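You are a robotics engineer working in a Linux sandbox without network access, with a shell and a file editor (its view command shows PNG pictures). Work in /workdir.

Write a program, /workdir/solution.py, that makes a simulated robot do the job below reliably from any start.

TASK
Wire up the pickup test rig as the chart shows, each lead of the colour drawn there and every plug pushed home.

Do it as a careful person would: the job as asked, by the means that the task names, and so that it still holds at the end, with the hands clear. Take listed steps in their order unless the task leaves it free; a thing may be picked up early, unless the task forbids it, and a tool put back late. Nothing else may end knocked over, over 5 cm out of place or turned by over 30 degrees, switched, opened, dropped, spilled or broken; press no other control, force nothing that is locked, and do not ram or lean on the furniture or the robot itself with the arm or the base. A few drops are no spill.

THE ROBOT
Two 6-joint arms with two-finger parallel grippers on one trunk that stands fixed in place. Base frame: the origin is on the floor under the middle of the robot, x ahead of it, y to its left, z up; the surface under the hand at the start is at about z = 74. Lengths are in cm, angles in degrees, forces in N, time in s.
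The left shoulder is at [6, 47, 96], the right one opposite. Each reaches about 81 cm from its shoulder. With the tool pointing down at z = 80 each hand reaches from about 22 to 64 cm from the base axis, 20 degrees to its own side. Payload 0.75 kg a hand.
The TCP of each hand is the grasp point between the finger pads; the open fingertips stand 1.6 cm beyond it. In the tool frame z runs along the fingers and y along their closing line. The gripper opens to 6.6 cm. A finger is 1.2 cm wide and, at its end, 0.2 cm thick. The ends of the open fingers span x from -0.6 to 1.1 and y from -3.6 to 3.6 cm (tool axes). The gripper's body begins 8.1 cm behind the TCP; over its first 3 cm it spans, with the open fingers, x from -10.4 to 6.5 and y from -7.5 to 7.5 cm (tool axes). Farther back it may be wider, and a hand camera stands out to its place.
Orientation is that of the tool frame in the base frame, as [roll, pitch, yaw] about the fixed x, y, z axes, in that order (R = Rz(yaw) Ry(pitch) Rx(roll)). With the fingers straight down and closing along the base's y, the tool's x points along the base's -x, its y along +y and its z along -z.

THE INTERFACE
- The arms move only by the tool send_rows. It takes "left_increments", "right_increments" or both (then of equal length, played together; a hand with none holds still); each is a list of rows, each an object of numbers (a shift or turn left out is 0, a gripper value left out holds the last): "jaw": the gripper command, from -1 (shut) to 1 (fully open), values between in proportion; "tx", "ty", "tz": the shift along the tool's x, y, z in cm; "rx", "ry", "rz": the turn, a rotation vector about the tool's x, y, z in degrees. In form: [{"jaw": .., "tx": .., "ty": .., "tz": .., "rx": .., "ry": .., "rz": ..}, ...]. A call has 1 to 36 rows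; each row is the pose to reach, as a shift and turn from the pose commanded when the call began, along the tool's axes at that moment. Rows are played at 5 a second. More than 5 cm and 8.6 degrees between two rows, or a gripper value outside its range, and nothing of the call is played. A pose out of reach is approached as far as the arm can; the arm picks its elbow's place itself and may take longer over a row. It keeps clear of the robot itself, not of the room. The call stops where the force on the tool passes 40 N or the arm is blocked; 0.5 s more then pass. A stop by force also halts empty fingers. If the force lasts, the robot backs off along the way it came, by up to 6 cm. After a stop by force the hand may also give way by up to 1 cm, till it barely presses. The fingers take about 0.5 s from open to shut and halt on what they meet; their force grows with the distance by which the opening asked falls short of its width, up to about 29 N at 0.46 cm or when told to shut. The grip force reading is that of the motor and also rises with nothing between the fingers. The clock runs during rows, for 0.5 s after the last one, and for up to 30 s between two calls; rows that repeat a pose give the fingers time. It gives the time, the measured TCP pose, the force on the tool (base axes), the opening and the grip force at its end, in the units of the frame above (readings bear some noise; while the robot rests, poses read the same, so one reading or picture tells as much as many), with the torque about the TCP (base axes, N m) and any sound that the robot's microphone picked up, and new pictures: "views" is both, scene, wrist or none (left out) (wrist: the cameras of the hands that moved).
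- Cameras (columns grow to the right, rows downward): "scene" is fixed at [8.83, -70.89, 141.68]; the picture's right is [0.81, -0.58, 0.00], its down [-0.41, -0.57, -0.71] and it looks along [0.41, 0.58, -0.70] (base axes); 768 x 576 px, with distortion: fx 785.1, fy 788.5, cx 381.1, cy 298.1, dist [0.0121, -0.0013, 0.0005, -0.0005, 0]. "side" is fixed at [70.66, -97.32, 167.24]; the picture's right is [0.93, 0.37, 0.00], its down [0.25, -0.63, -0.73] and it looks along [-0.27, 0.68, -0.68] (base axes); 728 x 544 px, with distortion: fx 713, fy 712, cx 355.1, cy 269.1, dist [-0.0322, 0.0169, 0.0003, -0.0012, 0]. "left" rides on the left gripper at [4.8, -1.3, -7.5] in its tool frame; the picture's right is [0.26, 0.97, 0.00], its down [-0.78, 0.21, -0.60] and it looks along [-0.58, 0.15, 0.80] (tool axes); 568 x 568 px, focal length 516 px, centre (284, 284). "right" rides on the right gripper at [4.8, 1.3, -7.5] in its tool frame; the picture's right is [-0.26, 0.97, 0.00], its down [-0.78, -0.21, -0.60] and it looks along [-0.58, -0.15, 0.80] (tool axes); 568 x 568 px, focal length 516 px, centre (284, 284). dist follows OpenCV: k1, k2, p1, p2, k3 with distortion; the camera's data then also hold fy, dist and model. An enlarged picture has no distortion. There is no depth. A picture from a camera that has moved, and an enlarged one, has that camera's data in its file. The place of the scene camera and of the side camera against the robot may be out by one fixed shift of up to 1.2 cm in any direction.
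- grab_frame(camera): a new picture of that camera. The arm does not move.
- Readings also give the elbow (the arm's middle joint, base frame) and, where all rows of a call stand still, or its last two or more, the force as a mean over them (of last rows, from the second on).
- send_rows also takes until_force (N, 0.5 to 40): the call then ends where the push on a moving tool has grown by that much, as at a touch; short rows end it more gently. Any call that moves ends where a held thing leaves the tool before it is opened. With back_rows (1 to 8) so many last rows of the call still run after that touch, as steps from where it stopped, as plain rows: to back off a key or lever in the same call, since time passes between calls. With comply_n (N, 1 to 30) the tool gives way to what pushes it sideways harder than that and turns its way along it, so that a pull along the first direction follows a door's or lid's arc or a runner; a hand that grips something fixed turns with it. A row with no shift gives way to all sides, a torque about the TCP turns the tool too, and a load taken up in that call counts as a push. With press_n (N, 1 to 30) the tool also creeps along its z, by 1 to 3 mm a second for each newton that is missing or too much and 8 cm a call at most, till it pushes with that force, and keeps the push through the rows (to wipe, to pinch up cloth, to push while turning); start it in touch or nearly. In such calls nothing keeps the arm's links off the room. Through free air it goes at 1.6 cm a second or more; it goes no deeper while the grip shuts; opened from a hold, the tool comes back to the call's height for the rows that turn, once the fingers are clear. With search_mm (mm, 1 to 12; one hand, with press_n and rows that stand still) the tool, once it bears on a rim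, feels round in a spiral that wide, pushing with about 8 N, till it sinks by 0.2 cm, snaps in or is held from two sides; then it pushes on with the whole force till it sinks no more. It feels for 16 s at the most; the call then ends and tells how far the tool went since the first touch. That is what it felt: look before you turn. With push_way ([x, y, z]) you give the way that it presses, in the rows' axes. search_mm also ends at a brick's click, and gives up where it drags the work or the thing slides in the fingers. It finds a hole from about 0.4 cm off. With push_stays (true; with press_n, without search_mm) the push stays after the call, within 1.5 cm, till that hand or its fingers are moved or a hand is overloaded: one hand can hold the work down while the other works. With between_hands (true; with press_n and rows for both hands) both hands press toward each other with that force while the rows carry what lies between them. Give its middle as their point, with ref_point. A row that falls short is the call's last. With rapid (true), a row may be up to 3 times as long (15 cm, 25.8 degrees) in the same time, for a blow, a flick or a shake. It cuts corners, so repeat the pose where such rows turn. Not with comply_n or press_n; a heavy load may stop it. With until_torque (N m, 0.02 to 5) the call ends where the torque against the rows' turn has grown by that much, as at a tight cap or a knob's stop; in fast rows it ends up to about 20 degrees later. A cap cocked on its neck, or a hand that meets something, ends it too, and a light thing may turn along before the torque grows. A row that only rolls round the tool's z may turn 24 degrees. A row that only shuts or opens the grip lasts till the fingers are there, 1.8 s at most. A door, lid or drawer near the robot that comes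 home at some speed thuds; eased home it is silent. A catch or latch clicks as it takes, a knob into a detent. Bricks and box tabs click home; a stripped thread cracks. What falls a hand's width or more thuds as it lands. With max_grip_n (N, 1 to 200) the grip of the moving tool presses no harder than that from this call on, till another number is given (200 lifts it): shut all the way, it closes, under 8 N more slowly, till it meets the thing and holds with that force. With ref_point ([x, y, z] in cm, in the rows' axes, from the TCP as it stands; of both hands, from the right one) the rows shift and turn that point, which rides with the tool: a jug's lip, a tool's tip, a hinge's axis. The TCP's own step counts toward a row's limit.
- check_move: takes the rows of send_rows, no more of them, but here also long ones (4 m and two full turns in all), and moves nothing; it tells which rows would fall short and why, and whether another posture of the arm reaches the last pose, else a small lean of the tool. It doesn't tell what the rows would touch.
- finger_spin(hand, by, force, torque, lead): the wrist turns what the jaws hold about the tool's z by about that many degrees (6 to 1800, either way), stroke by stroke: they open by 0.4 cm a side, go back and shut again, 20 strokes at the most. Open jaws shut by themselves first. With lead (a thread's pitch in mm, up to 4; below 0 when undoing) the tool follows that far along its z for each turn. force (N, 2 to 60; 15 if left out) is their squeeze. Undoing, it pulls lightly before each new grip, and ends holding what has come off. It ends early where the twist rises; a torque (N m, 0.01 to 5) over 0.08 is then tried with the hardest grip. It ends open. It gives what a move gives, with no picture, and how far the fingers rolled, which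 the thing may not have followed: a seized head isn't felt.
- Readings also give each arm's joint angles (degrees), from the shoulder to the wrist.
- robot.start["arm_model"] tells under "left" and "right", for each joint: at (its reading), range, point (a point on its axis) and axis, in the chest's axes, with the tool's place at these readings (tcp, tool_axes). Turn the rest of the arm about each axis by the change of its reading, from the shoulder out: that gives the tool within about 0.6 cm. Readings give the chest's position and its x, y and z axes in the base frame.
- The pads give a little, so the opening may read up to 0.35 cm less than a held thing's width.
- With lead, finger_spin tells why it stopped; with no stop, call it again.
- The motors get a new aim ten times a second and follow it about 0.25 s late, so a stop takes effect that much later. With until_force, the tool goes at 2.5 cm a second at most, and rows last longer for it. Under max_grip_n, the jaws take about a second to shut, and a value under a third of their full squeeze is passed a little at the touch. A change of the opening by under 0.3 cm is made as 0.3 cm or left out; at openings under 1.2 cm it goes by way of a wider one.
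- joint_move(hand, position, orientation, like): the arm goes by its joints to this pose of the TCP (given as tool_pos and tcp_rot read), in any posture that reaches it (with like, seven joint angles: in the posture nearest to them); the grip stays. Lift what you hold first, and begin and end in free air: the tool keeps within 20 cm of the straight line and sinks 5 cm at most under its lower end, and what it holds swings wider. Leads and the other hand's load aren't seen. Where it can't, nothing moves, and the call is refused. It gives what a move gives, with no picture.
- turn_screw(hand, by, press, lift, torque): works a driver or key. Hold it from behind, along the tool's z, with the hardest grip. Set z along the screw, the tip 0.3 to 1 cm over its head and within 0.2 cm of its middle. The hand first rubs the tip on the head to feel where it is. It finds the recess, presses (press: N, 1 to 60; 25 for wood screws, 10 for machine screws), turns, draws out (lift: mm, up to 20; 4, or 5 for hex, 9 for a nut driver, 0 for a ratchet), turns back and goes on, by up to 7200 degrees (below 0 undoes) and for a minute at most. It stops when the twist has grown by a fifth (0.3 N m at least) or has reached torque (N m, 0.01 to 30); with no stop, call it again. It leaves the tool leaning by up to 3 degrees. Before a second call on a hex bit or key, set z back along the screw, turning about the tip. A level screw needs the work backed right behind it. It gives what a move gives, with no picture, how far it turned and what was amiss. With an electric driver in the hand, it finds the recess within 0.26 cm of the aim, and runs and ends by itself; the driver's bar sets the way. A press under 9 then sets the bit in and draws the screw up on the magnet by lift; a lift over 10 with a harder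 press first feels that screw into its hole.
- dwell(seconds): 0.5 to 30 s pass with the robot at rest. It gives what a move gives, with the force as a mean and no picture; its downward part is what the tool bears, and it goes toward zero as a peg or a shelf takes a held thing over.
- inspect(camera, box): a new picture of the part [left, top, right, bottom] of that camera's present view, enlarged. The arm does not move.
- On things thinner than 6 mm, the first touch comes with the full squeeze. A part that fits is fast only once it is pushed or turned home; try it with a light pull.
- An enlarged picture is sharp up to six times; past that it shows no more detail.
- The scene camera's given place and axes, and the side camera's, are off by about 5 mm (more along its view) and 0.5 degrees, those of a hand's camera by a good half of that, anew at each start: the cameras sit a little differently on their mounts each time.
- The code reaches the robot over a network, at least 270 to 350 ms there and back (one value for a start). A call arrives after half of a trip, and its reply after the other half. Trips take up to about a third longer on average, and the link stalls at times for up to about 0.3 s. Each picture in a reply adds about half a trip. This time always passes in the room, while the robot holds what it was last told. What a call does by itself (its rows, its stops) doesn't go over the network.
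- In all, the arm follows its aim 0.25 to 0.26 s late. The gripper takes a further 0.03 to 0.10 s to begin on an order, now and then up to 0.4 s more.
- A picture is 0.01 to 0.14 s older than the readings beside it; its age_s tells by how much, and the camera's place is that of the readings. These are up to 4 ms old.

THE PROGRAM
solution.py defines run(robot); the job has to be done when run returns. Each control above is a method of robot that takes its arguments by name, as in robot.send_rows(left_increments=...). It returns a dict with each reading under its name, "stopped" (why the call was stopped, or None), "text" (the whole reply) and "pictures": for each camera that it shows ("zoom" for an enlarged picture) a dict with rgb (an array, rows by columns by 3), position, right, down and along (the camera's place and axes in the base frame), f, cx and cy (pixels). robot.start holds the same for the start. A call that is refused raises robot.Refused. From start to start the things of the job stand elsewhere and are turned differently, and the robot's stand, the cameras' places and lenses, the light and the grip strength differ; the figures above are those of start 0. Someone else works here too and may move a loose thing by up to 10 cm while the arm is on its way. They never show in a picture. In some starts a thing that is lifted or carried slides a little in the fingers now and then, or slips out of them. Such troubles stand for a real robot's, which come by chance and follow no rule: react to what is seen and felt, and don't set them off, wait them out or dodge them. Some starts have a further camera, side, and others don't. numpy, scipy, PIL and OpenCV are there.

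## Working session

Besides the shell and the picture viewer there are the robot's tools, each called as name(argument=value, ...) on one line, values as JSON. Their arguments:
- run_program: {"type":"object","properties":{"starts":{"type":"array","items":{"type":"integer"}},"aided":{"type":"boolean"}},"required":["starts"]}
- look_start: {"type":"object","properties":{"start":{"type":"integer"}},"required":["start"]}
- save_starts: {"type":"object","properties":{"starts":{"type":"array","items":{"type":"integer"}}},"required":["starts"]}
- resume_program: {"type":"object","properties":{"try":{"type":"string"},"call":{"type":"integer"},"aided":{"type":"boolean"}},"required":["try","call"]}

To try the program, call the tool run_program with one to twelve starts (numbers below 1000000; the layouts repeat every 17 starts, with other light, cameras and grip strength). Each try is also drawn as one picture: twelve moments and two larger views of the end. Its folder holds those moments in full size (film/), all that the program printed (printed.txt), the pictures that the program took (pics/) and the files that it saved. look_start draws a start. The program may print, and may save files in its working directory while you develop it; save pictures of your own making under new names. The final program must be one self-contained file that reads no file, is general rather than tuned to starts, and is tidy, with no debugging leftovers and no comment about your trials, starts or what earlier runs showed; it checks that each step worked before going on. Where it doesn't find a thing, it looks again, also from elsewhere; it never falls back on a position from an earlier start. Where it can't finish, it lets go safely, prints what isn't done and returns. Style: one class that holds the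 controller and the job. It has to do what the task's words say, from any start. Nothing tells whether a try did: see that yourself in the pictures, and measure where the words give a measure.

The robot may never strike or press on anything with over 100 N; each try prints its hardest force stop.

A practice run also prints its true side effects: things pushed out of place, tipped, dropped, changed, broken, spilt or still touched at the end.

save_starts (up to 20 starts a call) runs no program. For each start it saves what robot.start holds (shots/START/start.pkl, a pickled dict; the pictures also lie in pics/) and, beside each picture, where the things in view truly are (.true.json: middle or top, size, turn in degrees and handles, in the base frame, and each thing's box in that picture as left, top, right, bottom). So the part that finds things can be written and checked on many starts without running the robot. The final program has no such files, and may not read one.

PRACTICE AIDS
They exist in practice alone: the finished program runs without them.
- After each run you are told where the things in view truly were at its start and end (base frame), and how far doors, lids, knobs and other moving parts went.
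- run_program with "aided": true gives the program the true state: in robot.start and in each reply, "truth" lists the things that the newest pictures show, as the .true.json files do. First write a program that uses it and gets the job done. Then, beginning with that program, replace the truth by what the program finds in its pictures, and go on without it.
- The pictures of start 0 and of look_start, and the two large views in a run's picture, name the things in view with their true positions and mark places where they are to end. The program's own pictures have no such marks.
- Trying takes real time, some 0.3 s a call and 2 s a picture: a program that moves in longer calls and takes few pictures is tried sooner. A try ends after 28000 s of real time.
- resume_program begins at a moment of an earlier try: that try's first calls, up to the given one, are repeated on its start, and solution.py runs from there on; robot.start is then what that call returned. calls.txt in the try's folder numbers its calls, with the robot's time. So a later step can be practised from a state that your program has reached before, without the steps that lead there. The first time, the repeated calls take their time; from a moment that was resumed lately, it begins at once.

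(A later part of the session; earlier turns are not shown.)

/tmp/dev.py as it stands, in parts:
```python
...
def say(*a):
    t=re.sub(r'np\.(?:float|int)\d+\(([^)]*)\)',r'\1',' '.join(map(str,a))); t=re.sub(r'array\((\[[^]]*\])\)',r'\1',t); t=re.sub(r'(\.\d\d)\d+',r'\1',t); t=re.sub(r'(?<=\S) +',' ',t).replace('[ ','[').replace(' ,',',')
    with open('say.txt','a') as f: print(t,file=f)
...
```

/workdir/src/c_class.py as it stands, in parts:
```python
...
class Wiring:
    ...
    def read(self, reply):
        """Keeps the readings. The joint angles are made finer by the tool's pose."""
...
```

View /workdir/view/a.png

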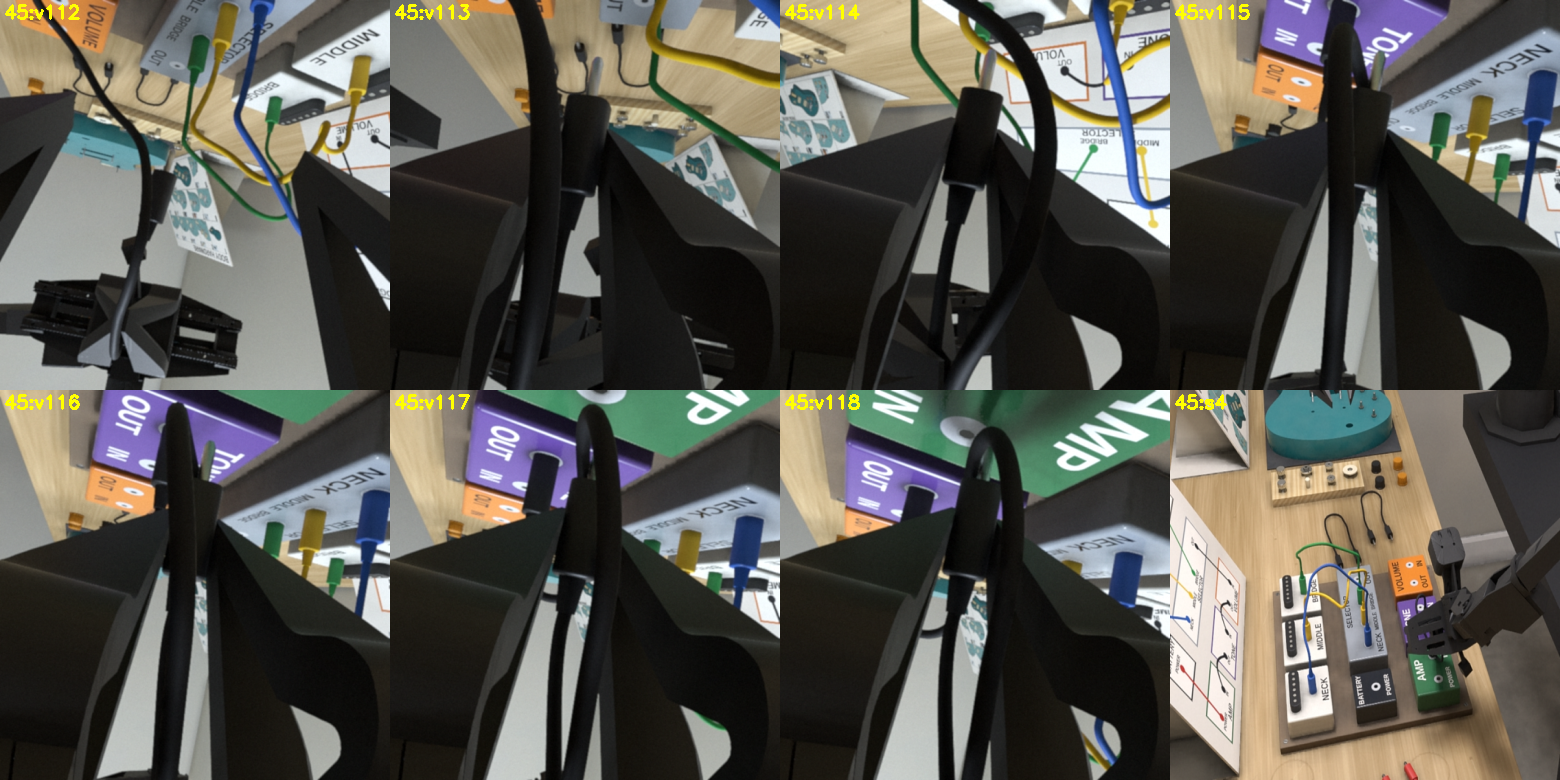

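```bash
cd /workdir; cat > /tmp/tk.py <<'E'
import glob,re,sys,cv2,numpy as np
rows=[]
for key in sys.argv[2:]:
    ims=[]
    for run in sorted(glob.glob('/workdir/runs/%s*'%sys.argv[1])):
        txt=open(run+'/say.txt').read()
        m=re.search(r"== namespace\(colour='\w+', sockets=\('%s'.*?(?=== namespace|\Z)"%key,txt,re.S)
        t=re.search(r'((?:  take .*\n(?:   TEXT.*\n)*)+)',m.group(0)) if m else None
        if not t: ims.append(np.zeros((170,130,3),np.uint8)); continue
        n=int(re.findall(r'take \S+ \S+ (\d+)',t.group(1))[-1])
        im=cv2.imread(f'{run}/views/{n:03d}.png')[20:545,85:485]; im=(255*(im/255.)**.6).astype(np.uint8); im=cv2.resize(im,(130,170),interpolation=cv2.INTER_AREA)
        cv2.putText(im,run.split('start')[1]+':'+str(n),(2,12),0,.42,(0,0,255),1); ims.append(im)
    rows.append(np.hstack(ims))
cv2.imwrite('/workdir/view/a.png',np.vstack(rows))
E
python3 /tmp/tk.py 043 'middle pickup' 'neck pickup' 'bridge pickup' 'tone out' 'tone in' 'selector out' battery
```

```text
(no output)
```

View /workdir/view/a.png

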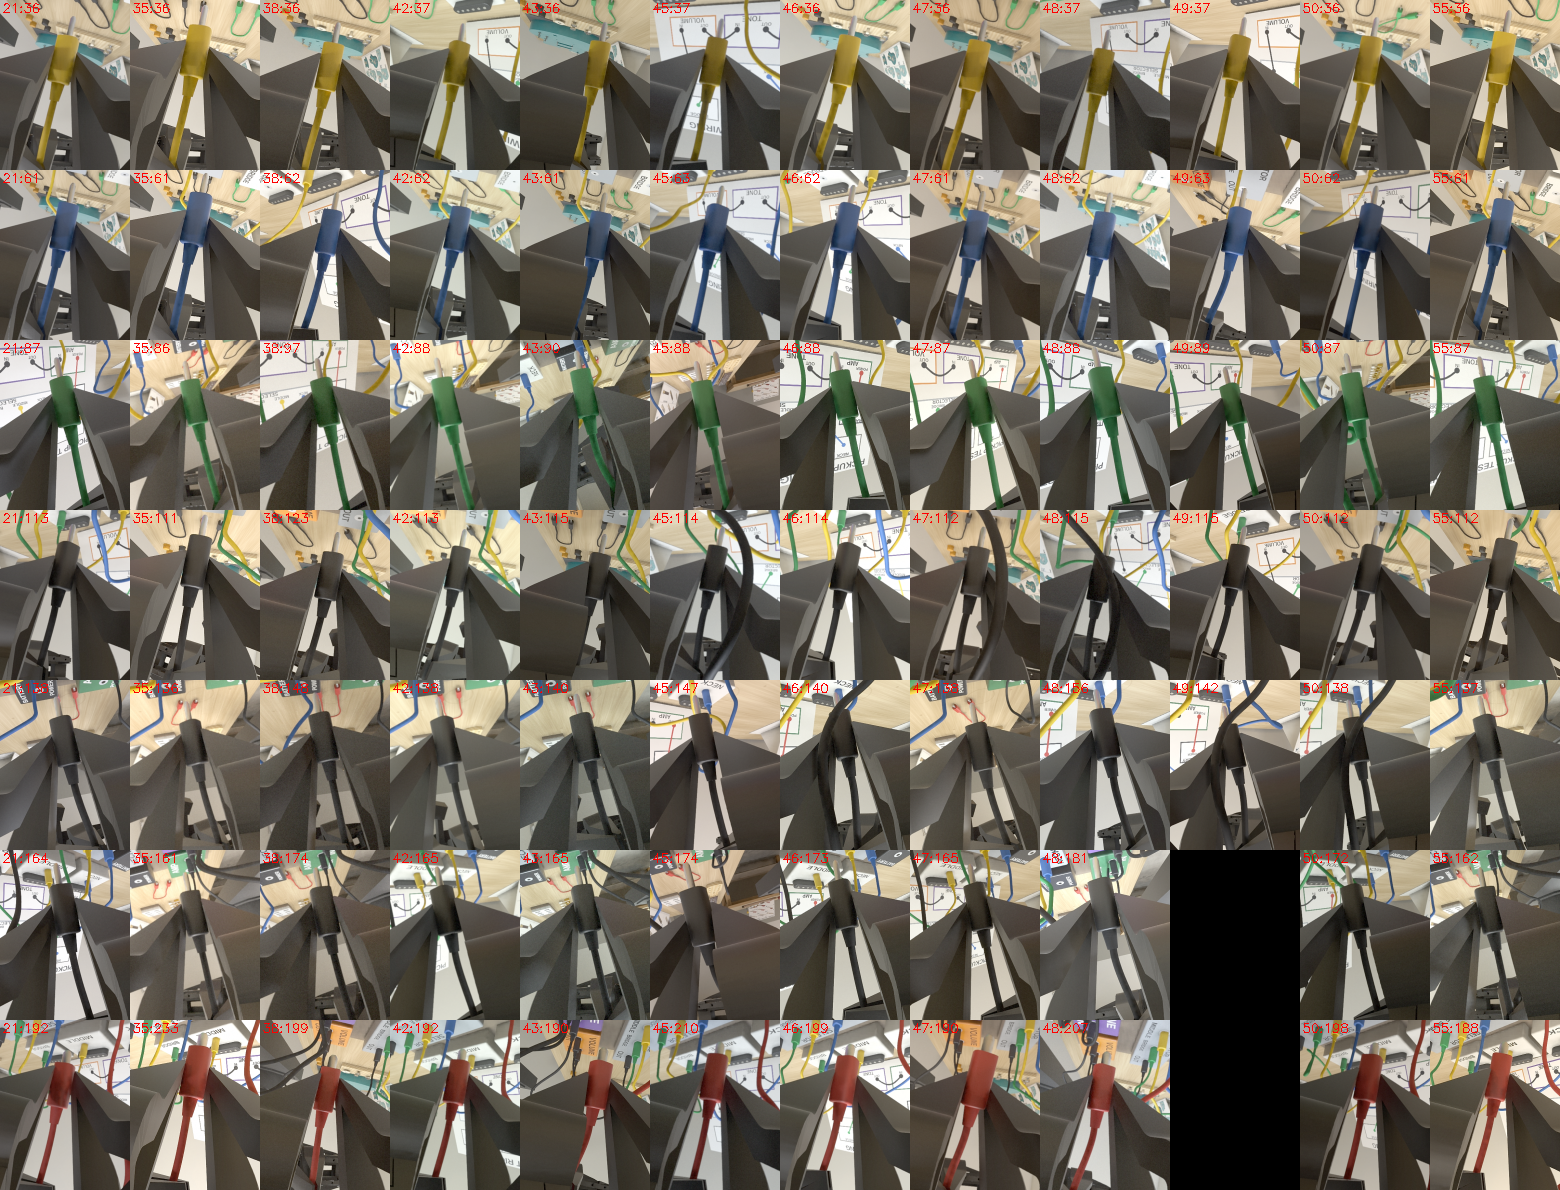

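```bash
cd /workdir/src; wc -l *.py; cat a_base.py
```

```text
   266 a_base.py
   365 b_vision.py
     5 build.py
   962 c_class.py
    57 d_dev.py
     8 ed.py
     6 off.py
    22 t1.py
    23 t2.py
     6 t3.py
     7 t4.py
    15 t5.py
    23 t6.py
    15 t7.py
    18 t8.py
    10 t9.py
     4 x_full.py
    10 x_look.py
    34 x_push.py
    27 x_sab.py
    12 x_tmp.py
    12 x_tone.py
    18 x_unplug.py
    11 x_watch.py
    18 x_yel.py
  1954 total
"""Wires up the pickup test rig with two arms.

For each lead one hand picks up a plug, and the other pinches the cord near the second plug, so that this hangs
ready. The first hand puts its plug in, takes the hanging one and puts that in too. The hand cameras find the things
and check the steps; a hole is found by sight and touch, and a plug is home when it has snapped in.
Lengths are in cm, angles in degrees, forces in N.
"""
import re
from contextlib import suppress
from functools import partial
from itertools import product
from types import SimpleNamespace

import cv2
import numpy as np
from scipy.ndimage import maximum_filter
from scipy.optimize import least_squares
from scipy.spatial.transform import Rotation

# The chart: colour, the two sockets, and the hand on whose side they lie. Far sockets come first.
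CHART = [('yellow', 'middle pickup', 'selector middle', 'left'),
         ('blue', 'neck pickup', 'selector neck', 'left'),
         ('green', 'bridge pickup', 'selector bridge', 'right'),
         ('black', 'tone out', 'amp in', 'left'),
         ('black', 'tone in', 'volume out', 'right'),
         ('black', 'selector out', 'volume in', 'right'),
         ('red', 'battery', 'amp power', 'left')]
PIN = {'yellow': 1.4, 'blue': 1.4, 'green': 1.4, 'black': 1.4, 'red': 1.0}
BODY = 1.3  # half the length of a plug's body

# The rig, from its middle. A box is its x, y, half length, half width and top.
TABLE, TOP = 74.0, 78.2
SOCKETS = {'neck pickup': (10.6, 11), 'middle pickup': (10.6, 0), 'bridge pickup': (10.6, -11),
           'selector neck': (0, 3.6), 'selector middle': (0, -1.2), 'selector bridge': (0, -6),
           'selector out': (0, -12), 'battery': (0, 12.5), 'amp power': (-10.8, 13.4), 'amp in': (-10.8, 8.6),
           'tone out': (-10.8, 2.4), 'tone in': (-10.8, -2.4), 'volume out': (-10.8, -8.6), 'volume in': (-10.8, -13.4)}
BOXES = [(0, 0, 16.5, 17.5, 75.2), (0, -4.4, 3.5, 10.9, TOP), (0, 12.5, 3.5, 3.1, TOP)] + [
    (x, y, length, width, top) for y in (-11, 0, 11)
    for x, length, width, top in ((-10.5, 3.6, 4.7, TOP), (10.8, 3.7, 4.7, TOP), (13.5, .9, 3.6, TOP + 1))]

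# The arms. Joint vectors leave out the third reading, which never moves.
SIDE = {'left': 1, 'right': -1}
OTHER = {'left': 'right', 'right': 'left'}
SHOULDER = {'left': np.array([6, 47, 96.]), 'right': np.array([6, -47, 96.])}
FACING = {'left': -70, 'right': 70}  # the azimuth in which a hand points when it works with the other one
SENSE = {'left': np.array([-1, 1, 1, -1, 1, -1]), 'right': np.ones(6)}
UPPER_ARM, FOREARM, HAND_LENGTH = np.array([5.955, 0, 30]), 30.0, 19.975
LOWEST, HIGHEST = np.array([-171, -100, 6, -171, -101, -171]), np.array([171, 67.5, 174, 171, 122, 171])
NEUTRAL = np.array([0, 0, 0, 0, 60, 0])
STIFFNESS = np.array([1.8, 5.3, 4.6, 1, 1, .5])  # N m for each degree between command and joint
FRICTION = np.array([.1, .68, .42, .2, .22, .25])  # degrees that a moving joint trails its command
SAG = np.array([0, -.14, -.11, -.8, -.3, 0])  # degrees of command for each N m of weight
DOWNWARD = np.array([1, 1, -1, 0, 0, 0])  # the way that the big joints slide in a stroke
LIKELY_ERRORS = np.array([.5, .25, .25, 3, 3, 3,  # of the joints' readings
                          .25, .25, .25, .3, .3, .3,  # of the camera's mount: turn and shift
                          .3, .3, .7, 3, 3, 1])  # of the arm's stand against the rig
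STEEP = (-25, -15, -5, 5, 15)  # tilts of the tool at which its camera looks down

# Pushes on a plug: the force, and by how much the hand rocks back and rolls aside. A plug goes home only when it
# stands straight, and the load tends to tip it forward.
FIRST_PUSHES = ((6, 3, 0), (9, 5, 1), (9, 9, 1), (9, 0, 0), (11, 5, -1))
HOME_PUSHES = ((11, 5, 1), (13, 8, 1), (13, 3, 1), (14, 11, 1), (14, 6, 3), (15, 0, 0), (15, 6, -1.5), (16, 14, 1),
               (17, 9, 1), (18, 4, 1), (20, 7, 0), (22, 2, 1))
PULLS = (3, 6, 9, 12, 15, 18, 20, 22, 24, 26, 28, 30, 30)

# Places in the tool frame. A plug is held at TILT to the fingers, its pin on the camera's side; a cord at CORD_TILT.
TILT, CORD_TILT, OPEN = 50, 70, 6.6
GRASP, TABLE_GRASP = np.array([.05, 0, 1]), np.array([.15, 0, 1.25])
PINCH, CORNER = np.array([.2, 0, .4]), np.array([.75, 0, 1.55])
FINGER = ((1.65, -.3, .88, .3), (-1.5, -1, 1.55, 1.3), (-5, -1.6, 2.4, 3.5))  # z, span of x, thickness
HAND = np.array([p for x0, x1, y, z0, z1 in ((-3, 3, 7.6, -11.1, -8.1), (-10.4, 6.5, 2.3, -12, -8.1),
                                             (-1.5, 2, 4.2, -8.1, -4.5), (-3.5, 3.5, 3.5, -20, -12))
                 for p in product(np.linspace(x0, x1, 8), np.linspace(-y, y, 7), (z0, z1))])
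UP, ACROSS, LEVEL = np.array([0, 0, 1.]), np.array([0, 1., 0]), np.array([1, 1, 0.])


# ---------------------------------------------------------------- geometry

def length(v):
    return np.linalg.norm(v, axis=-1)


def unit(v):
    return np.asarray(v, float) / length(v)[..., None]


def turn(degrees):
    """The rotation matrix of a rotation vector."""
    return cv2.Rodrigues(np.radians(np.asarray(degrees, float)))[0]


def pose(R=np.eye(3), p=(0, 0, 0)):
    T = np.eye(4)
    T[:3, :3], T[:3, 3] = R, p
    return T


def inverse(T):
    return pose(T[:3, :3].T, -T[:3, :3].T @ T[:3, 3])


def moved(T, points):
    return np.asarray(points) @ T[:3, :3].T + T[:3, 3]


def twist(A, B):
    """The shift and the turn that lead from pose A to pose B."""
    return np.r_[B[:3, 3] - A[:3, 3], Rotation.from_matrix(B[:3, :3] @ A[:3, :3].T).as_rotvec(degrees=True)]


def heading(azimuth):
    return turn(UP * azimuth)[:, 0]


def azimuth_of(d):
    return np.degrees(np.arctan2(d[1], d[0]))


def tilt_of(axis):
    return np.degrees(np.arctan2(axis[0], axis[2]))


def lean(azimuth, tilt):
    """The tool points toward the azimuth, by tilt from straight down; above 0 the camera is underneath."""
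    return turn(UP * azimuth) @ turn(ACROSS * -tilt) @ np.diag([-1., 1, -1])


def grasp_frame(axis, closing, tilt=TILT):
    """The tool's orientation that has a thing's axis at this tilt to the fingers and closes across it."""
    closing = unit(closing - axis * (closing @ axis))
    return np.c_[np.cross(closing, axis), closing, axis] @ turn(ACROSS * -tilt)


def taking(axis, azimuth, slant):
    """The tool's orientation toward the azimuth in which it takes a hanging plug, rolled by at least this slant."""
    across = heading(azimuth + 90)
    aside = axis @ across
    return grasp_frame(unit(axis + across * np.copysign(max(np.radians(slant) - abs(aside), 0), aside)), across)


def upright(axis, azimuth):
    """The tool's orientation toward the azimuth that has this axis of the tool frame point straight down."""
    across = unit(np.cross(UP, axis))
    return lean(azimuth, 90) @ np.array([axis, across, np.cross(axis, across)])


def slant_of(axis):
    return np.degrees(np.arccos(-axis[2]))


def square_to(axis):
    """Two directions at right angles to each other and to the axis."""
    return np.linalg.svd(axis[None])[2][1:]


def grid(centre, half, step):
    spans = [c + np.arange(-(h // step), h // step + 1) * step for c, h in zip(centre, half)]
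    return np.stack(np.meshgrid(*spans), -1).reshape(-1, 3)


def between(points, at, places):
    """Linear interpolation between the rows of points, which stand at these places."""
    return np.array([np.interp(at, places, column) for column in np.transpose(points)]).T


def finger_points(width):
    """Points on the surface of both fingers at this opening."""
    slices = between(FINGER, np.linspace(0, 2, 7), range(3))
    return np.array([(x, side * (width / 2 + y), z) for side in (-1, 1) for z, x0, x1, thick in slices
                     for x in (x0, x1) for y in (-.04, thick)])


# ---------------------------------------------------------------- the arm's model

def links(hand, q):
    """The joints' axes, a point on each, and the tool's pose."""
    frames = [np.eye(3)]
    for angle, axis in zip(q * SENSE[hand], (UP, ACROSS, ACROSS, UP, ACROSS, UP)):
        frames.append(frames[-1] @ turn(axis * angle))
    axes = np.array([R[:, k] for R, k in zip(frames, (2, 1, 1, 2, 1, 2))]) * SENSE[hand][:, None]
    elbow = SHOULDER[hand] + frames[2] @ UPPER_ARM
    wrist = elbow + frames[3][:, 2] * FOREARM
    return axes, np.repeat([SHOULDER[hand], elbow, wrist], 2, 0), pose(frames[6], wrist + frames[6][:, 2] * HAND_LENGTH)


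def forward(hand, q):
    return links(hand, q)[2]


def postures(hand, T):
    """Both postures of the wrist that give this pose, and how far the wrist is from the shoulder."""
    w = T[:3, 3] - HAND_LENGTH * T[:3, 2] - SHOULDER[hand]
    upper, crook = length(UPPER_ARM), np.arctan2(UPPER_ARM[0], UPPER_ARM[2])
    bend = np.arccos(np.clip((w @ w - upper ** 2 - FOREARM ** 2) / (2 * upper * FOREARM), -1, 1))
    rise = np.arctan2(length(w[:2]), w[2]) - np.arctan2(FOREARM * np.sin(bend), upper + FOREARM * np.cos(bend))
    arm = np.degrees([np.arctan2(w[1], w[0]), rise - crook, bend + crook])
    W = (turn(UP * arm[0]) @ turn(ACROSS * (arm[1] + arm[2]))).T @ T[:3, :3]
    wrist = np.degrees([np.arctan2(W[1, 2], W[0, 2]), np.arccos(np.clip(W[2, 2], -1, 1)),
                        np.arctan2(W[2, 1], -W[2, 0])])
    flipped = (wrist * [1, -1, 1] + [0, 180, 0]) % 360 - 180
    return [np.r_[arm, end] * SENSE[hand] for end in (wrist, flipped)], length(w)


def jacobian(hand, q, point=(0, 0, 0)):
    """The shift of a point of the tool, and the tool's turn, for a degree of each joint."""
    axes, pivots, T = links(hand, q)
    return np.r_[np.radians(np.cross(axes, moved(T, point) - pivots)).T, axes.T]


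def sag(hand, q):
    """What the command has to add to a posture for the arm's own weight."""
    axes, pivots, T = links(hand, q)
    shoulder, elbow, wrist = pivots[::2]
    masses = [(.8, shoulder + .7 * (elbow - shoulder), 1), (.35, elbow + .35 * (wrist - elbow), 2),
              (.42, elbow + .83 * (wrist - elbow), 3), (.75, moved(T, [-.7, 0, -.53 * HAND_LENGTH]), 5)]
    torque = sum((np.cross(place - pivots, -UP * 9.81 * kg) * axes).sum(1) * (np.arange(6) <= last)
                 for kg, place, last in masses)
    return SAG * torque / 100


def strain(hand, q, point, force):
    """What the command has to add to a posture for this point of the tool to push with this force."""
    return np.degrees(jacobian(hand, q, point)[:3].T @ force) / 100 / STIFFNESS


def platform_gap(hand, q):
    """How far the hand stays from the robot's own platform."""
    x, _, z = moved(forward(hand, q), HAND).T
    return np.maximum(x - 17.2, z - 83.5).min()


def offset(x):
    return pose(turn(x[:3]), x[3:])


def stand(errors):
    """The small motion that takes an arm's own frame into that of the rig."""
    middle = pose(p=(45, 0, TOP))
    return middle @ offset(errors[12:]) @ inverse(middle)


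def true_camera(hand, view, errors):
    return stand(errors) @ forward(hand, view.q + errors[:6]) @ view.mount @ offset(errors[6:12])


def row(hand, start, q):
    """The row that leads from one joint command to another."""
    step = twist(pose(), inverse(forward(hand, start)) @ forward(hand, q))
    return dict(zip(('tx', 'ty', 'tz', 'rx', 'ry', 'rz'), step.tolist()))


def rows_needed(hand, path, pace):
    """The share of a row that each step of a path takes, at this many cm to a row."""
    poses = [forward(hand, q) for q in path]
    steps = np.array([twist(A, B) for A, B in zip(poses, poses[1:])])
    return np.max([length(steps[:, :3]) / pace, length(steps[:, 3:]) / 7.5, abs(np.diff(path, axis=0)).max(1) / 12], 0)


def paced(paths, pace):
    """The hands' paths, which run in step, cut into rows that begin and end gently."""
    paths = {hand: between(path, np.linspace(0, 1, 61), np.linspace(0, 1, len(path))) for hand, path in paths.items()}
    marks = np.r_[0, np.cumsum(np.max([rows_needed(hand, path, pace) for hand, path in paths.items()], 0) + 1e-6)]
    cuts = np.linspace(0, marks[-1], int(marks[-1]) + 2)[1:]
    if len(cuts) > 2:
        cuts = np.r_[cuts[0] / 2, cuts[:-1], (cuts[-2] + 2 * cuts[-1]) / 3, cuts[-1]]
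    return {hand: between(path, cuts, marks) for hand, path in paths.items()}
```

```bash
cd /workdir/src; sed -n 1,420p c_class.py
```

```text
# ---------------------------------------------------------------- the controller and the job

class Wiring:
    """Drives both arms and does the job. A step that did not work raises RuntimeError."""

    def __init__(self, robot):
        self.robot, self.reading = robot, {}
        # An arm's grasp is 'plug', 'cord' or None; its plug is the pose of the nearest plug in the tool frame.
        # Askew marks a hold that is no good for plugging in.
        self.arms = {hand: SimpleNamespace(bias=np.zeros(6), way=np.zeros(6), errors=np.zeros(18), tips=np.zeros(3),
                                           sightings=[], wood=None, grasp=None, plug=None, askew=False)
                     for hand in SIDE}
        self.read(robot.start)
        for hand, arm in self.arms.items():
            arm.command = arm.q + sag(hand, arm.q)
            arm.mounts = [inverse(forward(hand, arm.q)) @ make_view(robot.start['pictures'][hand]).T]
        self.rig = self.lead = None
        self.holes = {}  # sockets with a plug in them, and where their holes were felt
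        self.home = set()  # those whose plug has snapped in
        self.lanes = {}  # for each hand, the x at which it last took a lead off the table
        self.snapped = False

    # ------------------------------------------------------------ readings

    def call(self, control, **arguments):
        reply = getattr(self.robot, control)(**arguments)
        for sound in re.findall(r'\b(?:snap|pop)\b', reply['text']):
            self.snapped = sound == 'snap'
        if 'time' in reply:
            self.read(reply)
        return reply

    def read(self, reply):
        """Keeps the readings. The joint angles are made finer by the tool's pose."""
        self.reading = reply
        weights = np.repeat([100, 30], 3)
        for hand, arm in self.arms.items():
            q = np.delete(reply[hand + '_joint angles'], 2)
            R = Rotation.from_euler('xyz', reply[hand + '_tcp_rot'], degrees=True).as_matrix()
            miss = twist(forward(hand, q), pose(R, reply[hand + '_tool_pos']))
            arm.q = q + np.linalg.lstsq(np.r_[jacobian(hand, q) * weights[:, None], 30 * np.eye(6)],
                                        np.r_[miss * weights, np.zeros(6)], rcond=None)[0]
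            arm.width, arm.squeeze = reply[hand + '_gripper_width'], reply[hand + '_grip_force']

    def tool(self, hand, q=None):
        """The true pose of the tool, now or in another posture."""
        arm = self.arms[hand]
        return stand(arm.errors) @ forward(hand, (arm.q if q is None else q) + arm.errors[:6]) @ pose(p=arm.tips)

    def at(self, hand, point=GRASP):
        return moved(self.tool(hand), point)

    def look(self, hand, reply=None):
        """What a hand's camera sees, with the true poses of the camera and the tool."""
        arm = self.arms[hand]
        view = make_view((reply or self.call('grab_frame', camera=hand))['pictures'][hand])
        view.q, view.mount = arm.q, inverse(forward(hand, arm.q)) @ view.T
        view.width, view.wood = arm.width, arm.wood
        arm.mounts.append(view.mount)
        view.T = true_camera(hand, view, arm.errors)
        view.tool = view.T @ inverse(np.median(arm.mounts, 0) @ offset(arm.errors[6:12])) @ pose(p=arm.tips)
        self.keep(view, hand)  #dev
        return view

    def check(self, hand):
        """Makes sure that the hand has the plug or the cord that it took."""
        arm, grasp = self.arms[hand], self.arms[hand].grasp
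        if grasp == 'plug' and .8 < arm.width < 1.5 and arm.squeeze > 8:
            return
        if grasp == 'cord' and arm.width < .8 and cord_in_fingers(self.look(hand), self.lead.colour) > .45:
            return
        arm.grasp = None
        raise RuntimeError(f'the {hand} hand does not have the {grasp}')

    # ------------------------------------------------------------ planning

    def socket(self, name):
        return np.r_[self.rig + SOCKETS[name], TOP]

    def sockets(self):
        return np.array([self.socket(name) for name in SOCKETS])

    def clearance(self, points):
        """How far points stay from the rig, its plugs and the chart. The table may be touched."""
        (x, y), z = (points[:, :2] - self.rig).T, points[:, 2]
        boxes = BOXES + [(*SOCKETS[name], .7, .7, TOP + 4) for name in self.holes]
        gaps = [np.max([abs(x - bx) - dx, abs(y - by) - dy, z - top], 0) for bx, by, dx, dy, top in boxes]
        chart = np.max([(16 + (z - TABLE) / 2 - x) * .9, abs(y) - 21, z - 102], 0)
        return np.min(gaps + [chart, z - TABLE + 1])

    def solve(self, hand, R, p, point=GRASP, near=None, reach=59.8, gap=.5):
        """The posture that brings a point of the tool to p, or None."""
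        arm = self.arms[hand]
        qs, stretch = postures(hand, inverse(stand(arm.errors)) @ pose(R, p - R @ (point + arm.tips)))
        qs = [q for q in qs - arm.errors[:6] if 15 < stretch < reach and (q > LOWEST).all() and (q < HIGHEST).all()]
        near = arm.q if near is None else near
        q = min(qs, key=lambda q: abs(q - near) @ [0, 0, 0, 1, 1, .5], default=None)
        return q if qs and platform_gap(hand, q) > gap else None

    def place(self, hand, q, p, point, elbow=24):
        """Posture q with its three big joints turned so that a point of the tool is at p, or as near to it as the
        least bend of the elbow allows."""
        q = q.copy()
        for _ in range(8):
            miss = p - moved(self.tool(hand, q), point)
            if length(miss) < .002:
                break
            J = jacobian(hand, q, point)[:3, :3]
            q[:3] += np.linalg.solve(J.T @ J + 1e-4 * np.eye(3), J.T @ miss).clip(-12, 12)
            q[2] = max(q[2], elbow)
        return q

    def within_reach(self, hand, R, p, point=GRASP):
        """p, drawn toward the shoulder till the hand reaches it."""
        while self.solve(hand, R, p, point, reach=59) is None and length((p - SHOULDER[hand]) * LEVEL) > 50:
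            p = p - unit((p - SHOULDER[hand]) * LEVEL) / 2
        return p

    def route(self, hand, goal, point=GRASP, via=(), turned_at=1):
        """Postures up to the goal: a point of the tool goes straight from via to via while the wrist turns evenly."""
        start = q = self.arms[hand].q
        corners = np.array([self.at(hand, point), *via, moved(self.tool(hand, goal), point)])
        marks = np.r_[0, np.cumsum(length(np.diff(corners, axis=0)) + 1e-6)]
        count = int(max(marks[-1] / 1.5, abs(goal - start)[3:].max() / 4 / turned_at, 1))
        path = []
        for part in np.arange(1, count) / count:
            wrist = (start + (goal - start) * min(part / turned_at, 1))[3:]
            q = self.place(hand, np.r_[q[:3], wrist], between(corners, part * marks[-1], marks), point)
            path.append(q)
        return path + [goal]

    def path(self, hand, R, p, point=GRASP, via=(), near=None, turned_at=1):
        goal = self.solve(hand, R, p, point, near)
        if goal is None:
            raise RuntimeError(f'the {hand} hand does not reach that far')
        return self.route(hand, goal, point, via, turned_at)

    # ------------------------------------------------------------ moving

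    def play(self, commands, width=None, hold=1, **options):
        """Sends each hand's joint commands as rows."""
        commands = {hand: [*path] + [path[-1]] * hold for hand, path in commands.items()}
        jaw = {} if width is None else {'jaw': 2 * width / OPEN - 1}
        for start in range(0, len(next(iter(commands.values()))), 36):
            parts = {hand: path[start:start + 36] for hand, path in commands.items()}
            reply = self.call('send_rows', **options, **{
                hand + '_increments': [{**row(hand, self.arms[hand].command, q), **jaw} for q in part]
                for hand, part in parts.items()})
            cut = reply['stopped'] or 'out of reach' in reply['text']
            for hand, part in parts.items():
                self.arms[hand].command = self.arms[hand].q if cut else part[-1]
            if reply['stopped']:
                raise RuntimeError(reply['stopped'])
            if cut:
                break
        return reply

    def steer(self, hand, commands, **options):
        """Plays commands one to a row, with more rows where a step is too long."""
        rows = []
        for a, b in zip([self.arms[hand].command, *commands], commands):
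            rows += list(np.linspace(a, b, int(rows_needed(hand, [a, b], 3.5)[0]) + 2)[1:])
        return self.play({hand: rows}, **options)

    def travel(self, paths, width=None, pace=3.5, hold=1, **options):
        """Takes the hands along their postures. Commands lead by the sag and the friction; the rest is learned."""
        commands, moving = {}, {}
        for hand, path in paths.items():
            arm = self.arms[hand]
            last, led = arm.q, []
            for q in path:
                moves = abs(q - last) > [.02, .03, .03, .25, .15, .25]
                arm.way, last = np.where(moves, np.sign(q - last), arm.way), np.where(moves, q, last)
                led.append(q + sag(hand, q) + arm.way * FRICTION + arm.bias)
            moving[hand] = last != arm.q
            commands[hand] = np.where(moving[hand], [arm.command, *led], arm.command)
        reply = self.play(paced(commands, pace), width, hold, **options)
        for hand, path in paths.items():
            arm = self.arms[hand]
            if abs(arm.q - path[-1]).max() < 6 and 'out of reach' not in reply['text']:
                rest = arm.command - arm.q - sag(hand, arm.q) - arm.way * FRICTION
                arm.bias = np.where(moving[hand], rest.clip(-1, 1), arm.bias)
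        return reply

    def goto(self, hand, R, p, point=GRASP, via=(), near=None, turned_at=1, **options):
        return self.travel({hand: self.path(hand, R, p, point, via, near, turned_at)}, **options)

    def swing_to(self, hand, goal, **options):
        """Goes by the joints, high above the table."""
        q = self.arms[hand].q
        return self.travel({hand: np.linspace(q, goal, int(abs(goal - q).max() / 4) + 2)[1:]}, **options)

    def shift(self, hand, step, **options):
        goal = self.place(hand, self.arms[hand].q, self.at(hand) + step, GRASP, 32)
        self.travel({hand: self.route(hand, goal)}, **options)

    def settle(self, hand, p, point, tolerance, tries=2):
        for _ in range(tries):
            if length(p - self.at(hand, point)) > tolerance:
                self.travel({hand: [self.place(hand, self.arms[hand].q, p, point)]})

    def grip(self, hand, width):
        self.play({hand: [self.arms[hand].command]}, width, 2)
        return self.arms[hand].width

    def bear(self, hand, q, point=GRASP, force=0 * UP):
        """Takes posture q and pushes there with this force."""
        arm = self.arms[hand]
        arm.way = np.sign(q - arm.q) * (abs(q - arm.q) > .1)
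        command = q + sag(hand, q) + arm.bias + arm.way * FRICTION + strain(hand, q, point, force)
        self.steer(hand, np.linspace(arm.command, command, 4)[1:])

    def ease(self, hand):
        self.bear(hand, self.arms[hand].q)

    def park(self, hand):
        goal = self.solve(hand, lean(0, 0), np.array([36, 62 * SIDE[hand], 104]), near=NEUTRAL)
        for _ in range(3):
            self.swing_to(hand, goal, pace=4.5)
            if abs(self.arms[hand].q - goal).max() < 10:
                return
        raise RuntimeError(f'the {hand} arm does not get out of the way')

    def let_go(self, hand):
        """Opens, and draws the fingers back the way they point."""
        self.arms[hand].grasp = None
        self.grip(hand, 3)
        back = -self.tool(hand)[:3, 2]
        self.shift(hand, back * 6)
        self.shift(hand, back * LEVEL * 8 + UP * np.clip(106 - self.at(hand)[2], 0, 20))

    def withdraw(self, hand):
        if abs(self.at(hand)[1]) < 55 or self.at(hand)[2] < 100:
            self.let_go(hand)
            self.park(hand)

    def make_way(self, hand, p):
        """Takes the other hand away if it is near the place where this one is to work."""
        if (self.at(OTHER[hand]) - p)[1] * SIDE[hand] > -27:
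            self.withdraw(OTHER[hand])

    # ------------------------------------------------------------ getting to know the rig and the arms

    def rig_in(self, view):
        """The rig's middle as this view has it, or None."""
        rough = rough_rig(view)
        spots, sockets = empty_sockets(view, rough), np.array([(*rough + p, TOP) for p in SOCKETS.values()])
        known, seen = match_sockets(view, sockets, spots, 3)
        say('rig', rough, len(known))  #dev
        return rough + (hit(view, spots[seen, :2], TOP) - sockets[known]).mean(0)[:2] if len(known) > 4 else None

    def find_rig(self):
        """Finds the rig roughly: in the fixed cameras, or else in those of the hands."""
        cameras = [name for name in ('scene', 'side') if name in self.robot.start['pictures']]
        places = [self.rig_in(make_view(self.call('grab_frame', camera=name)['pictures'][name])) for name in cameras]
        for hand, x in product(SIDE, (42, 35)):
            if all(place is None for place in places):
                view = self.view_of(hand, np.array([x, 4 * SIDE[hand], TOP]), 42, 0, STEEP)
                places.append(view and self.rig_in(view))
                self.park(hand)
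        places = [place for place in places if place is not None]
        if not places:
            raise RuntimeError('the rig is not to be seen')
        self.rig = np.mean(places, 0)

    def view_of(self, hand, aim, distance, swivel, tilts):
        """Looks at the aim, with the first of these tilts that the arm reaches."""
        mount = self.arms[hand].mounts[0]
        for tilt in tilts:
            R = lean(azimuth_of(aim - SHOULDER[hand]) + swivel * SIDE[hand], tilt)
            q = self.solve(hand, R, aim, moved(mount, UP * distance), NEUTRAL, 58.5)
            if q is not None:
                return self.look(hand, self.swing_to(hand, q, width=OPEN, hold=2, views='wrist'))
        return None

    def fit_errors(self, hand):
        """Fits the errors of the joints, of the camera's mount and of the arm's stand to the sockets seen so far."""
        arm, sockets = self.arms[hand], self.sockets()

        def misses(errors):
            pixels = np.concatenate([project(view, sockets[known], true_camera(hand, view, errors)) - spots
                                     for view, known, spots in arm.sightings]).ravel()
            return np.r_[np.sign(pixels) * np.sqrt(8 * np.log1p(pixels ** 2 / 2)), errors / LIKELY_ERRORS]

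        arm.errors = least_squares(misses, arm.errors, method='lm').x

    def calibrate(self, hand):
        """Looks at the empty sockets from many sides, and at the hand's own fingertips."""
        arm, middle, views = self.arms[hand], np.r_[self.rig, TOP], []
        nearer = unit((SHOULDER[hand] - middle) * LEVEL)
        for swivel, tilt in ((0, 0), (-50, -12), (-100, -28), (0, 18), (50, -12), (100, -28), (25, 8), (-25, 8)):
            view = next(filter(None, (self.view_of(hand, middle + nearer * back, 27, swivel, [tilt])
                                      for back in range(2, 15, 3))), None)
            if view:
                views.append(view)
                spots = empty_sockets(view, self.rig)
                known, seen = match_sockets(view, self.sockets(), spots, 14 if not arm.sightings else 9 if len(arm.sightings) < 3 else 4)
                say('  learn', hand, view.n, len(known))  #dev
                if len(known) > 3:
                    arm.sightings.append((view, known, spots[seen, :2]))
                    self.fit_errors(hand)
            if len(arm.sightings) == 6:
                break
        if len(arm.sightings) < 4:
            raise RuntimeError(f'the {hand} camera does not find the sockets')
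        beside = np.r_[self.rig + (0, 27 * SIDE[hand]), TABLE]
        views = [self.view_of(hand, beside + (dx, 0, 0), 34, 0, STEEP) for dx in (-6, 6)] + views
        arm.wood, arm.tips = wood_colour(views[:2]), fingertip_shift(views)
        say('tips', hand, arm.tips, 'errors', arm.errors)  #dev

    def prepare(self):
        for hand, arm in self.arms.items():
            self.park(hand)
            T = forward(hand, arm.command)
            self.call('joint_move', hand=hand, position=T[:3, 3].tolist(), like=np.insert(arm.command, 2, 0).tolist(),
                      orientation=Rotation.from_matrix(T[:3, :3]).as_euler('xyz', degrees=True).tolist())
        self.find_rig()
        for hand in SIDE:
            self.calibrate(hand)
            self.park(hand)
        shift = np.mean([arm.errors[15:17] for arm in self.arms.values()], 0)
        self.rig -= shift
        for arm in self.arms.values():
            arm.errors[15:17] -= shift
        say('rig', self.rig, shift)  #dev

    # ------------------------------------------------------------ picking a lead up

    def search_table(self, hand, out):
        """The plugs of the lead's colour that lie on the table on this hand's side."""
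        aims = [np.r_[self.rig + (dx, out * SIDE[hand]), TABLE] for dx in (-13, 0, 13)]
        self.make_way(hand, aims[1])
        views = list(filter(None, (self.view_of(hand, aim, 34, 0, STEEP) for aim in aims)))
        points = grid(np.r_[self.rig + (2, 33 * SIDE[hand]), TABLE + .6], (29, 15, 0), .3)
        say('  table views', [v.n for v in views])  #dev
        return find_plugs(views, self.lead.colour, points[points[:, 0] > 19.5], FLAT_AXES, .5, FLAT) if views else []

    def views_of_rig(self):
        """Both hands in turn look down on the rig."""
        views = []
        for hand in SIDE:
            self.withdraw(OTHER[hand])
            aims = [np.r_[self.rig + (dx, dy * SIDE[hand]), TOP] for dx, dy in ((-9, 10), (9, 10), (7, -3), (-7, -3))]
            views += filter(None, (self.view_of(hand, aim, 34, 0, STEEP) for aim in aims))
            self.park(hand)
        say('  rig views', [v.n for v in views])  #dev
        return views

    def search_rig(self):
        """The loose plugs of the lead's colour on the rig or beside it, however they lie."""
        points = grid(np.r_[self.rig, TABLE + 5], (24, 22, 4.4), .4)
        points = points[points[:, 0] > 22]
        if self.lead.colour == 'black':
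            x, y = (points[:, :2] - self.rig).T
            points = points[(abs(x - 13.5) > 1.8) | (abs(y) > 15.5)]  # the pickups' bars are black too
        for hole in self.holes.values():
            points = points[length((points - hole) * [1, 1, .3]) > 1.2]
        return find_plugs(self.views_of_rig(), self.lead.colour, points, ALL_AXES, .42)

    def hold_for(self, hand, plug):
        """The best way for a hand to come down on a lying plug: its cost and the tool's orientation. The hand may
        come askew, since the shutting fingers turn the plug. A hold that is no good for plugging in costs more."""
        ways = []
        for skew, roll, tilt in product(range(-35, 36, 5), range(0, 360, 5), range(TILT, 131, 20)):
            along = turn(UP * skew) @ plug.axis
            closing = turn(along * roll) @ unit(np.cross(along, UP) + 1e-6)
            if abs(closing[2]) < .4:
                detour = 4 * (hand == self.lead.helper) + (6 + tilt / 30) * (tilt != TILT)
                ways.append((abs(skew) / 10 + abs(closing[2]) * 16 + detour, grasp_frame(along, closing, tilt)))
        for cost, R in sorted(ways, key=lambda way: way[0]):
            T = pose(R, plug.middle - R @ TABLE_GRASP)
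            if (all(self.solve(hand, R, plug.middle + UP * z, TABLE_GRASP, reach=59.3) is not None for z in (0, 6))
                    and self.clearance(moved(T, HAND)) > .8
                    and self.clearance(moved(T, finger_points(2.2)) + UP * .65) > 0):
                return cost, R
        return np.inf, None

    def opening_for(self, view, plug, closing):
        """How wide to open, and how far to go aside, so that the fingers take this plug but no neighbour."""
        faces = dict.fromkeys((-1, 1), 1.7 if self.clearance(plug.middle[None]) > 1.5 else 1.2)
        points = grid(plug.middle, (4, 4, 0), .25)
        for other in [other for colour in PIN for other in find_plugs([view], colour, points, FLAT_AXES, .45, FLAT)]:
            gap = (other.middle - plug.middle) @ closing
            if abs(gap) > .8 and abs((other.middle - plug.middle) @ plug.axis) < 2.5:
                faces[np.sign(gap)] = min(faces[np.sign(gap)], max(.6, abs(gap) / 2 - .1))
        return faces[1] + faces[-1], closing * (faces[1] - faces[-1]) / 2

    def shut(self, hand, grasp, plug):
        """Takes a plug or its cord, and keeps where the plug is in the tool frame."""
        arm, tool = self.arms[hand], self.tool(hand)
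        middle, axis = moved(inverse(tool), plug.middle), plug.axis @ tool[:3, :3]
        self.grip(hand, 0)
        if grasp == 'plug':
            middle, axis = middle * [1, 0, 1], unit(axis * [1, 0, 1])
            arm.askew = abs(tilt_of(axis) - TILT) > 13
        arm.grasp, arm.plug = grasp, SimpleNamespace(middle=middle, axis=axis)

    def pick(self, hand, plug):
        """Looks at a lying plug from close by, comes down till the fingertips bear lightly, and lifts it."""
        width, aside, toward_camera = 3.4, 0, unit(self.arms[hand].mounts[0][:3, 3] * [1, 0, 1])
        for lift in (6, 2.5):
            R = self.hold_for(hand, plug)[1]
            if R is None:
                raise RuntimeError('the plug lies out of reach')
            way = dict(via=[plug.middle + UP * 16], near=NEUTRAL, turned_at=.7) if lift == 6 else {}
            p = self.within_reach(hand, R, plug.middle + aside + unit(UP + R @ toward_camera) * lift, TABLE_GRASP)
            view = self.look(hand, self.goto(hand, R, p, TABLE_GRASP, **way, width=width, hold=2, views='wrist'))
            axes = [turn(UP * angle) @ plug.axis for angle in range(-45, 46, 15)]
            found = find_plugs([view], self.lead.colour, grid(plug.middle, (1.7, 1.7, 0), .2), axes, .4, FLAT)
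            say('  pick view', view.n, [(p.middle - plug.middle, round(p.score, 2)) for p in found])  #dev
            if not found:
                raise RuntimeError('the plug is no longer there')
            plug = max(found, key=lambda other: other.score - .2 * length(other.middle - plug.middle))
            if lift == 6:
                width, aside = self.opening_for(view, plug, unit(R[:, 1] * LEVEL))
        aim = plug.middle - plug.axis * .1 + aside
        self.settle(hand, aim + UP, TABLE_GRASP, .1)
        self.settle(hand, aim, TABLE_GRASP, .15, 1)
        self.bear(hand, self.place(hand, self.arms[hand].q, aim - UP * .3, TABLE_GRASP), TABLE_GRASP, -3 * UP)
```

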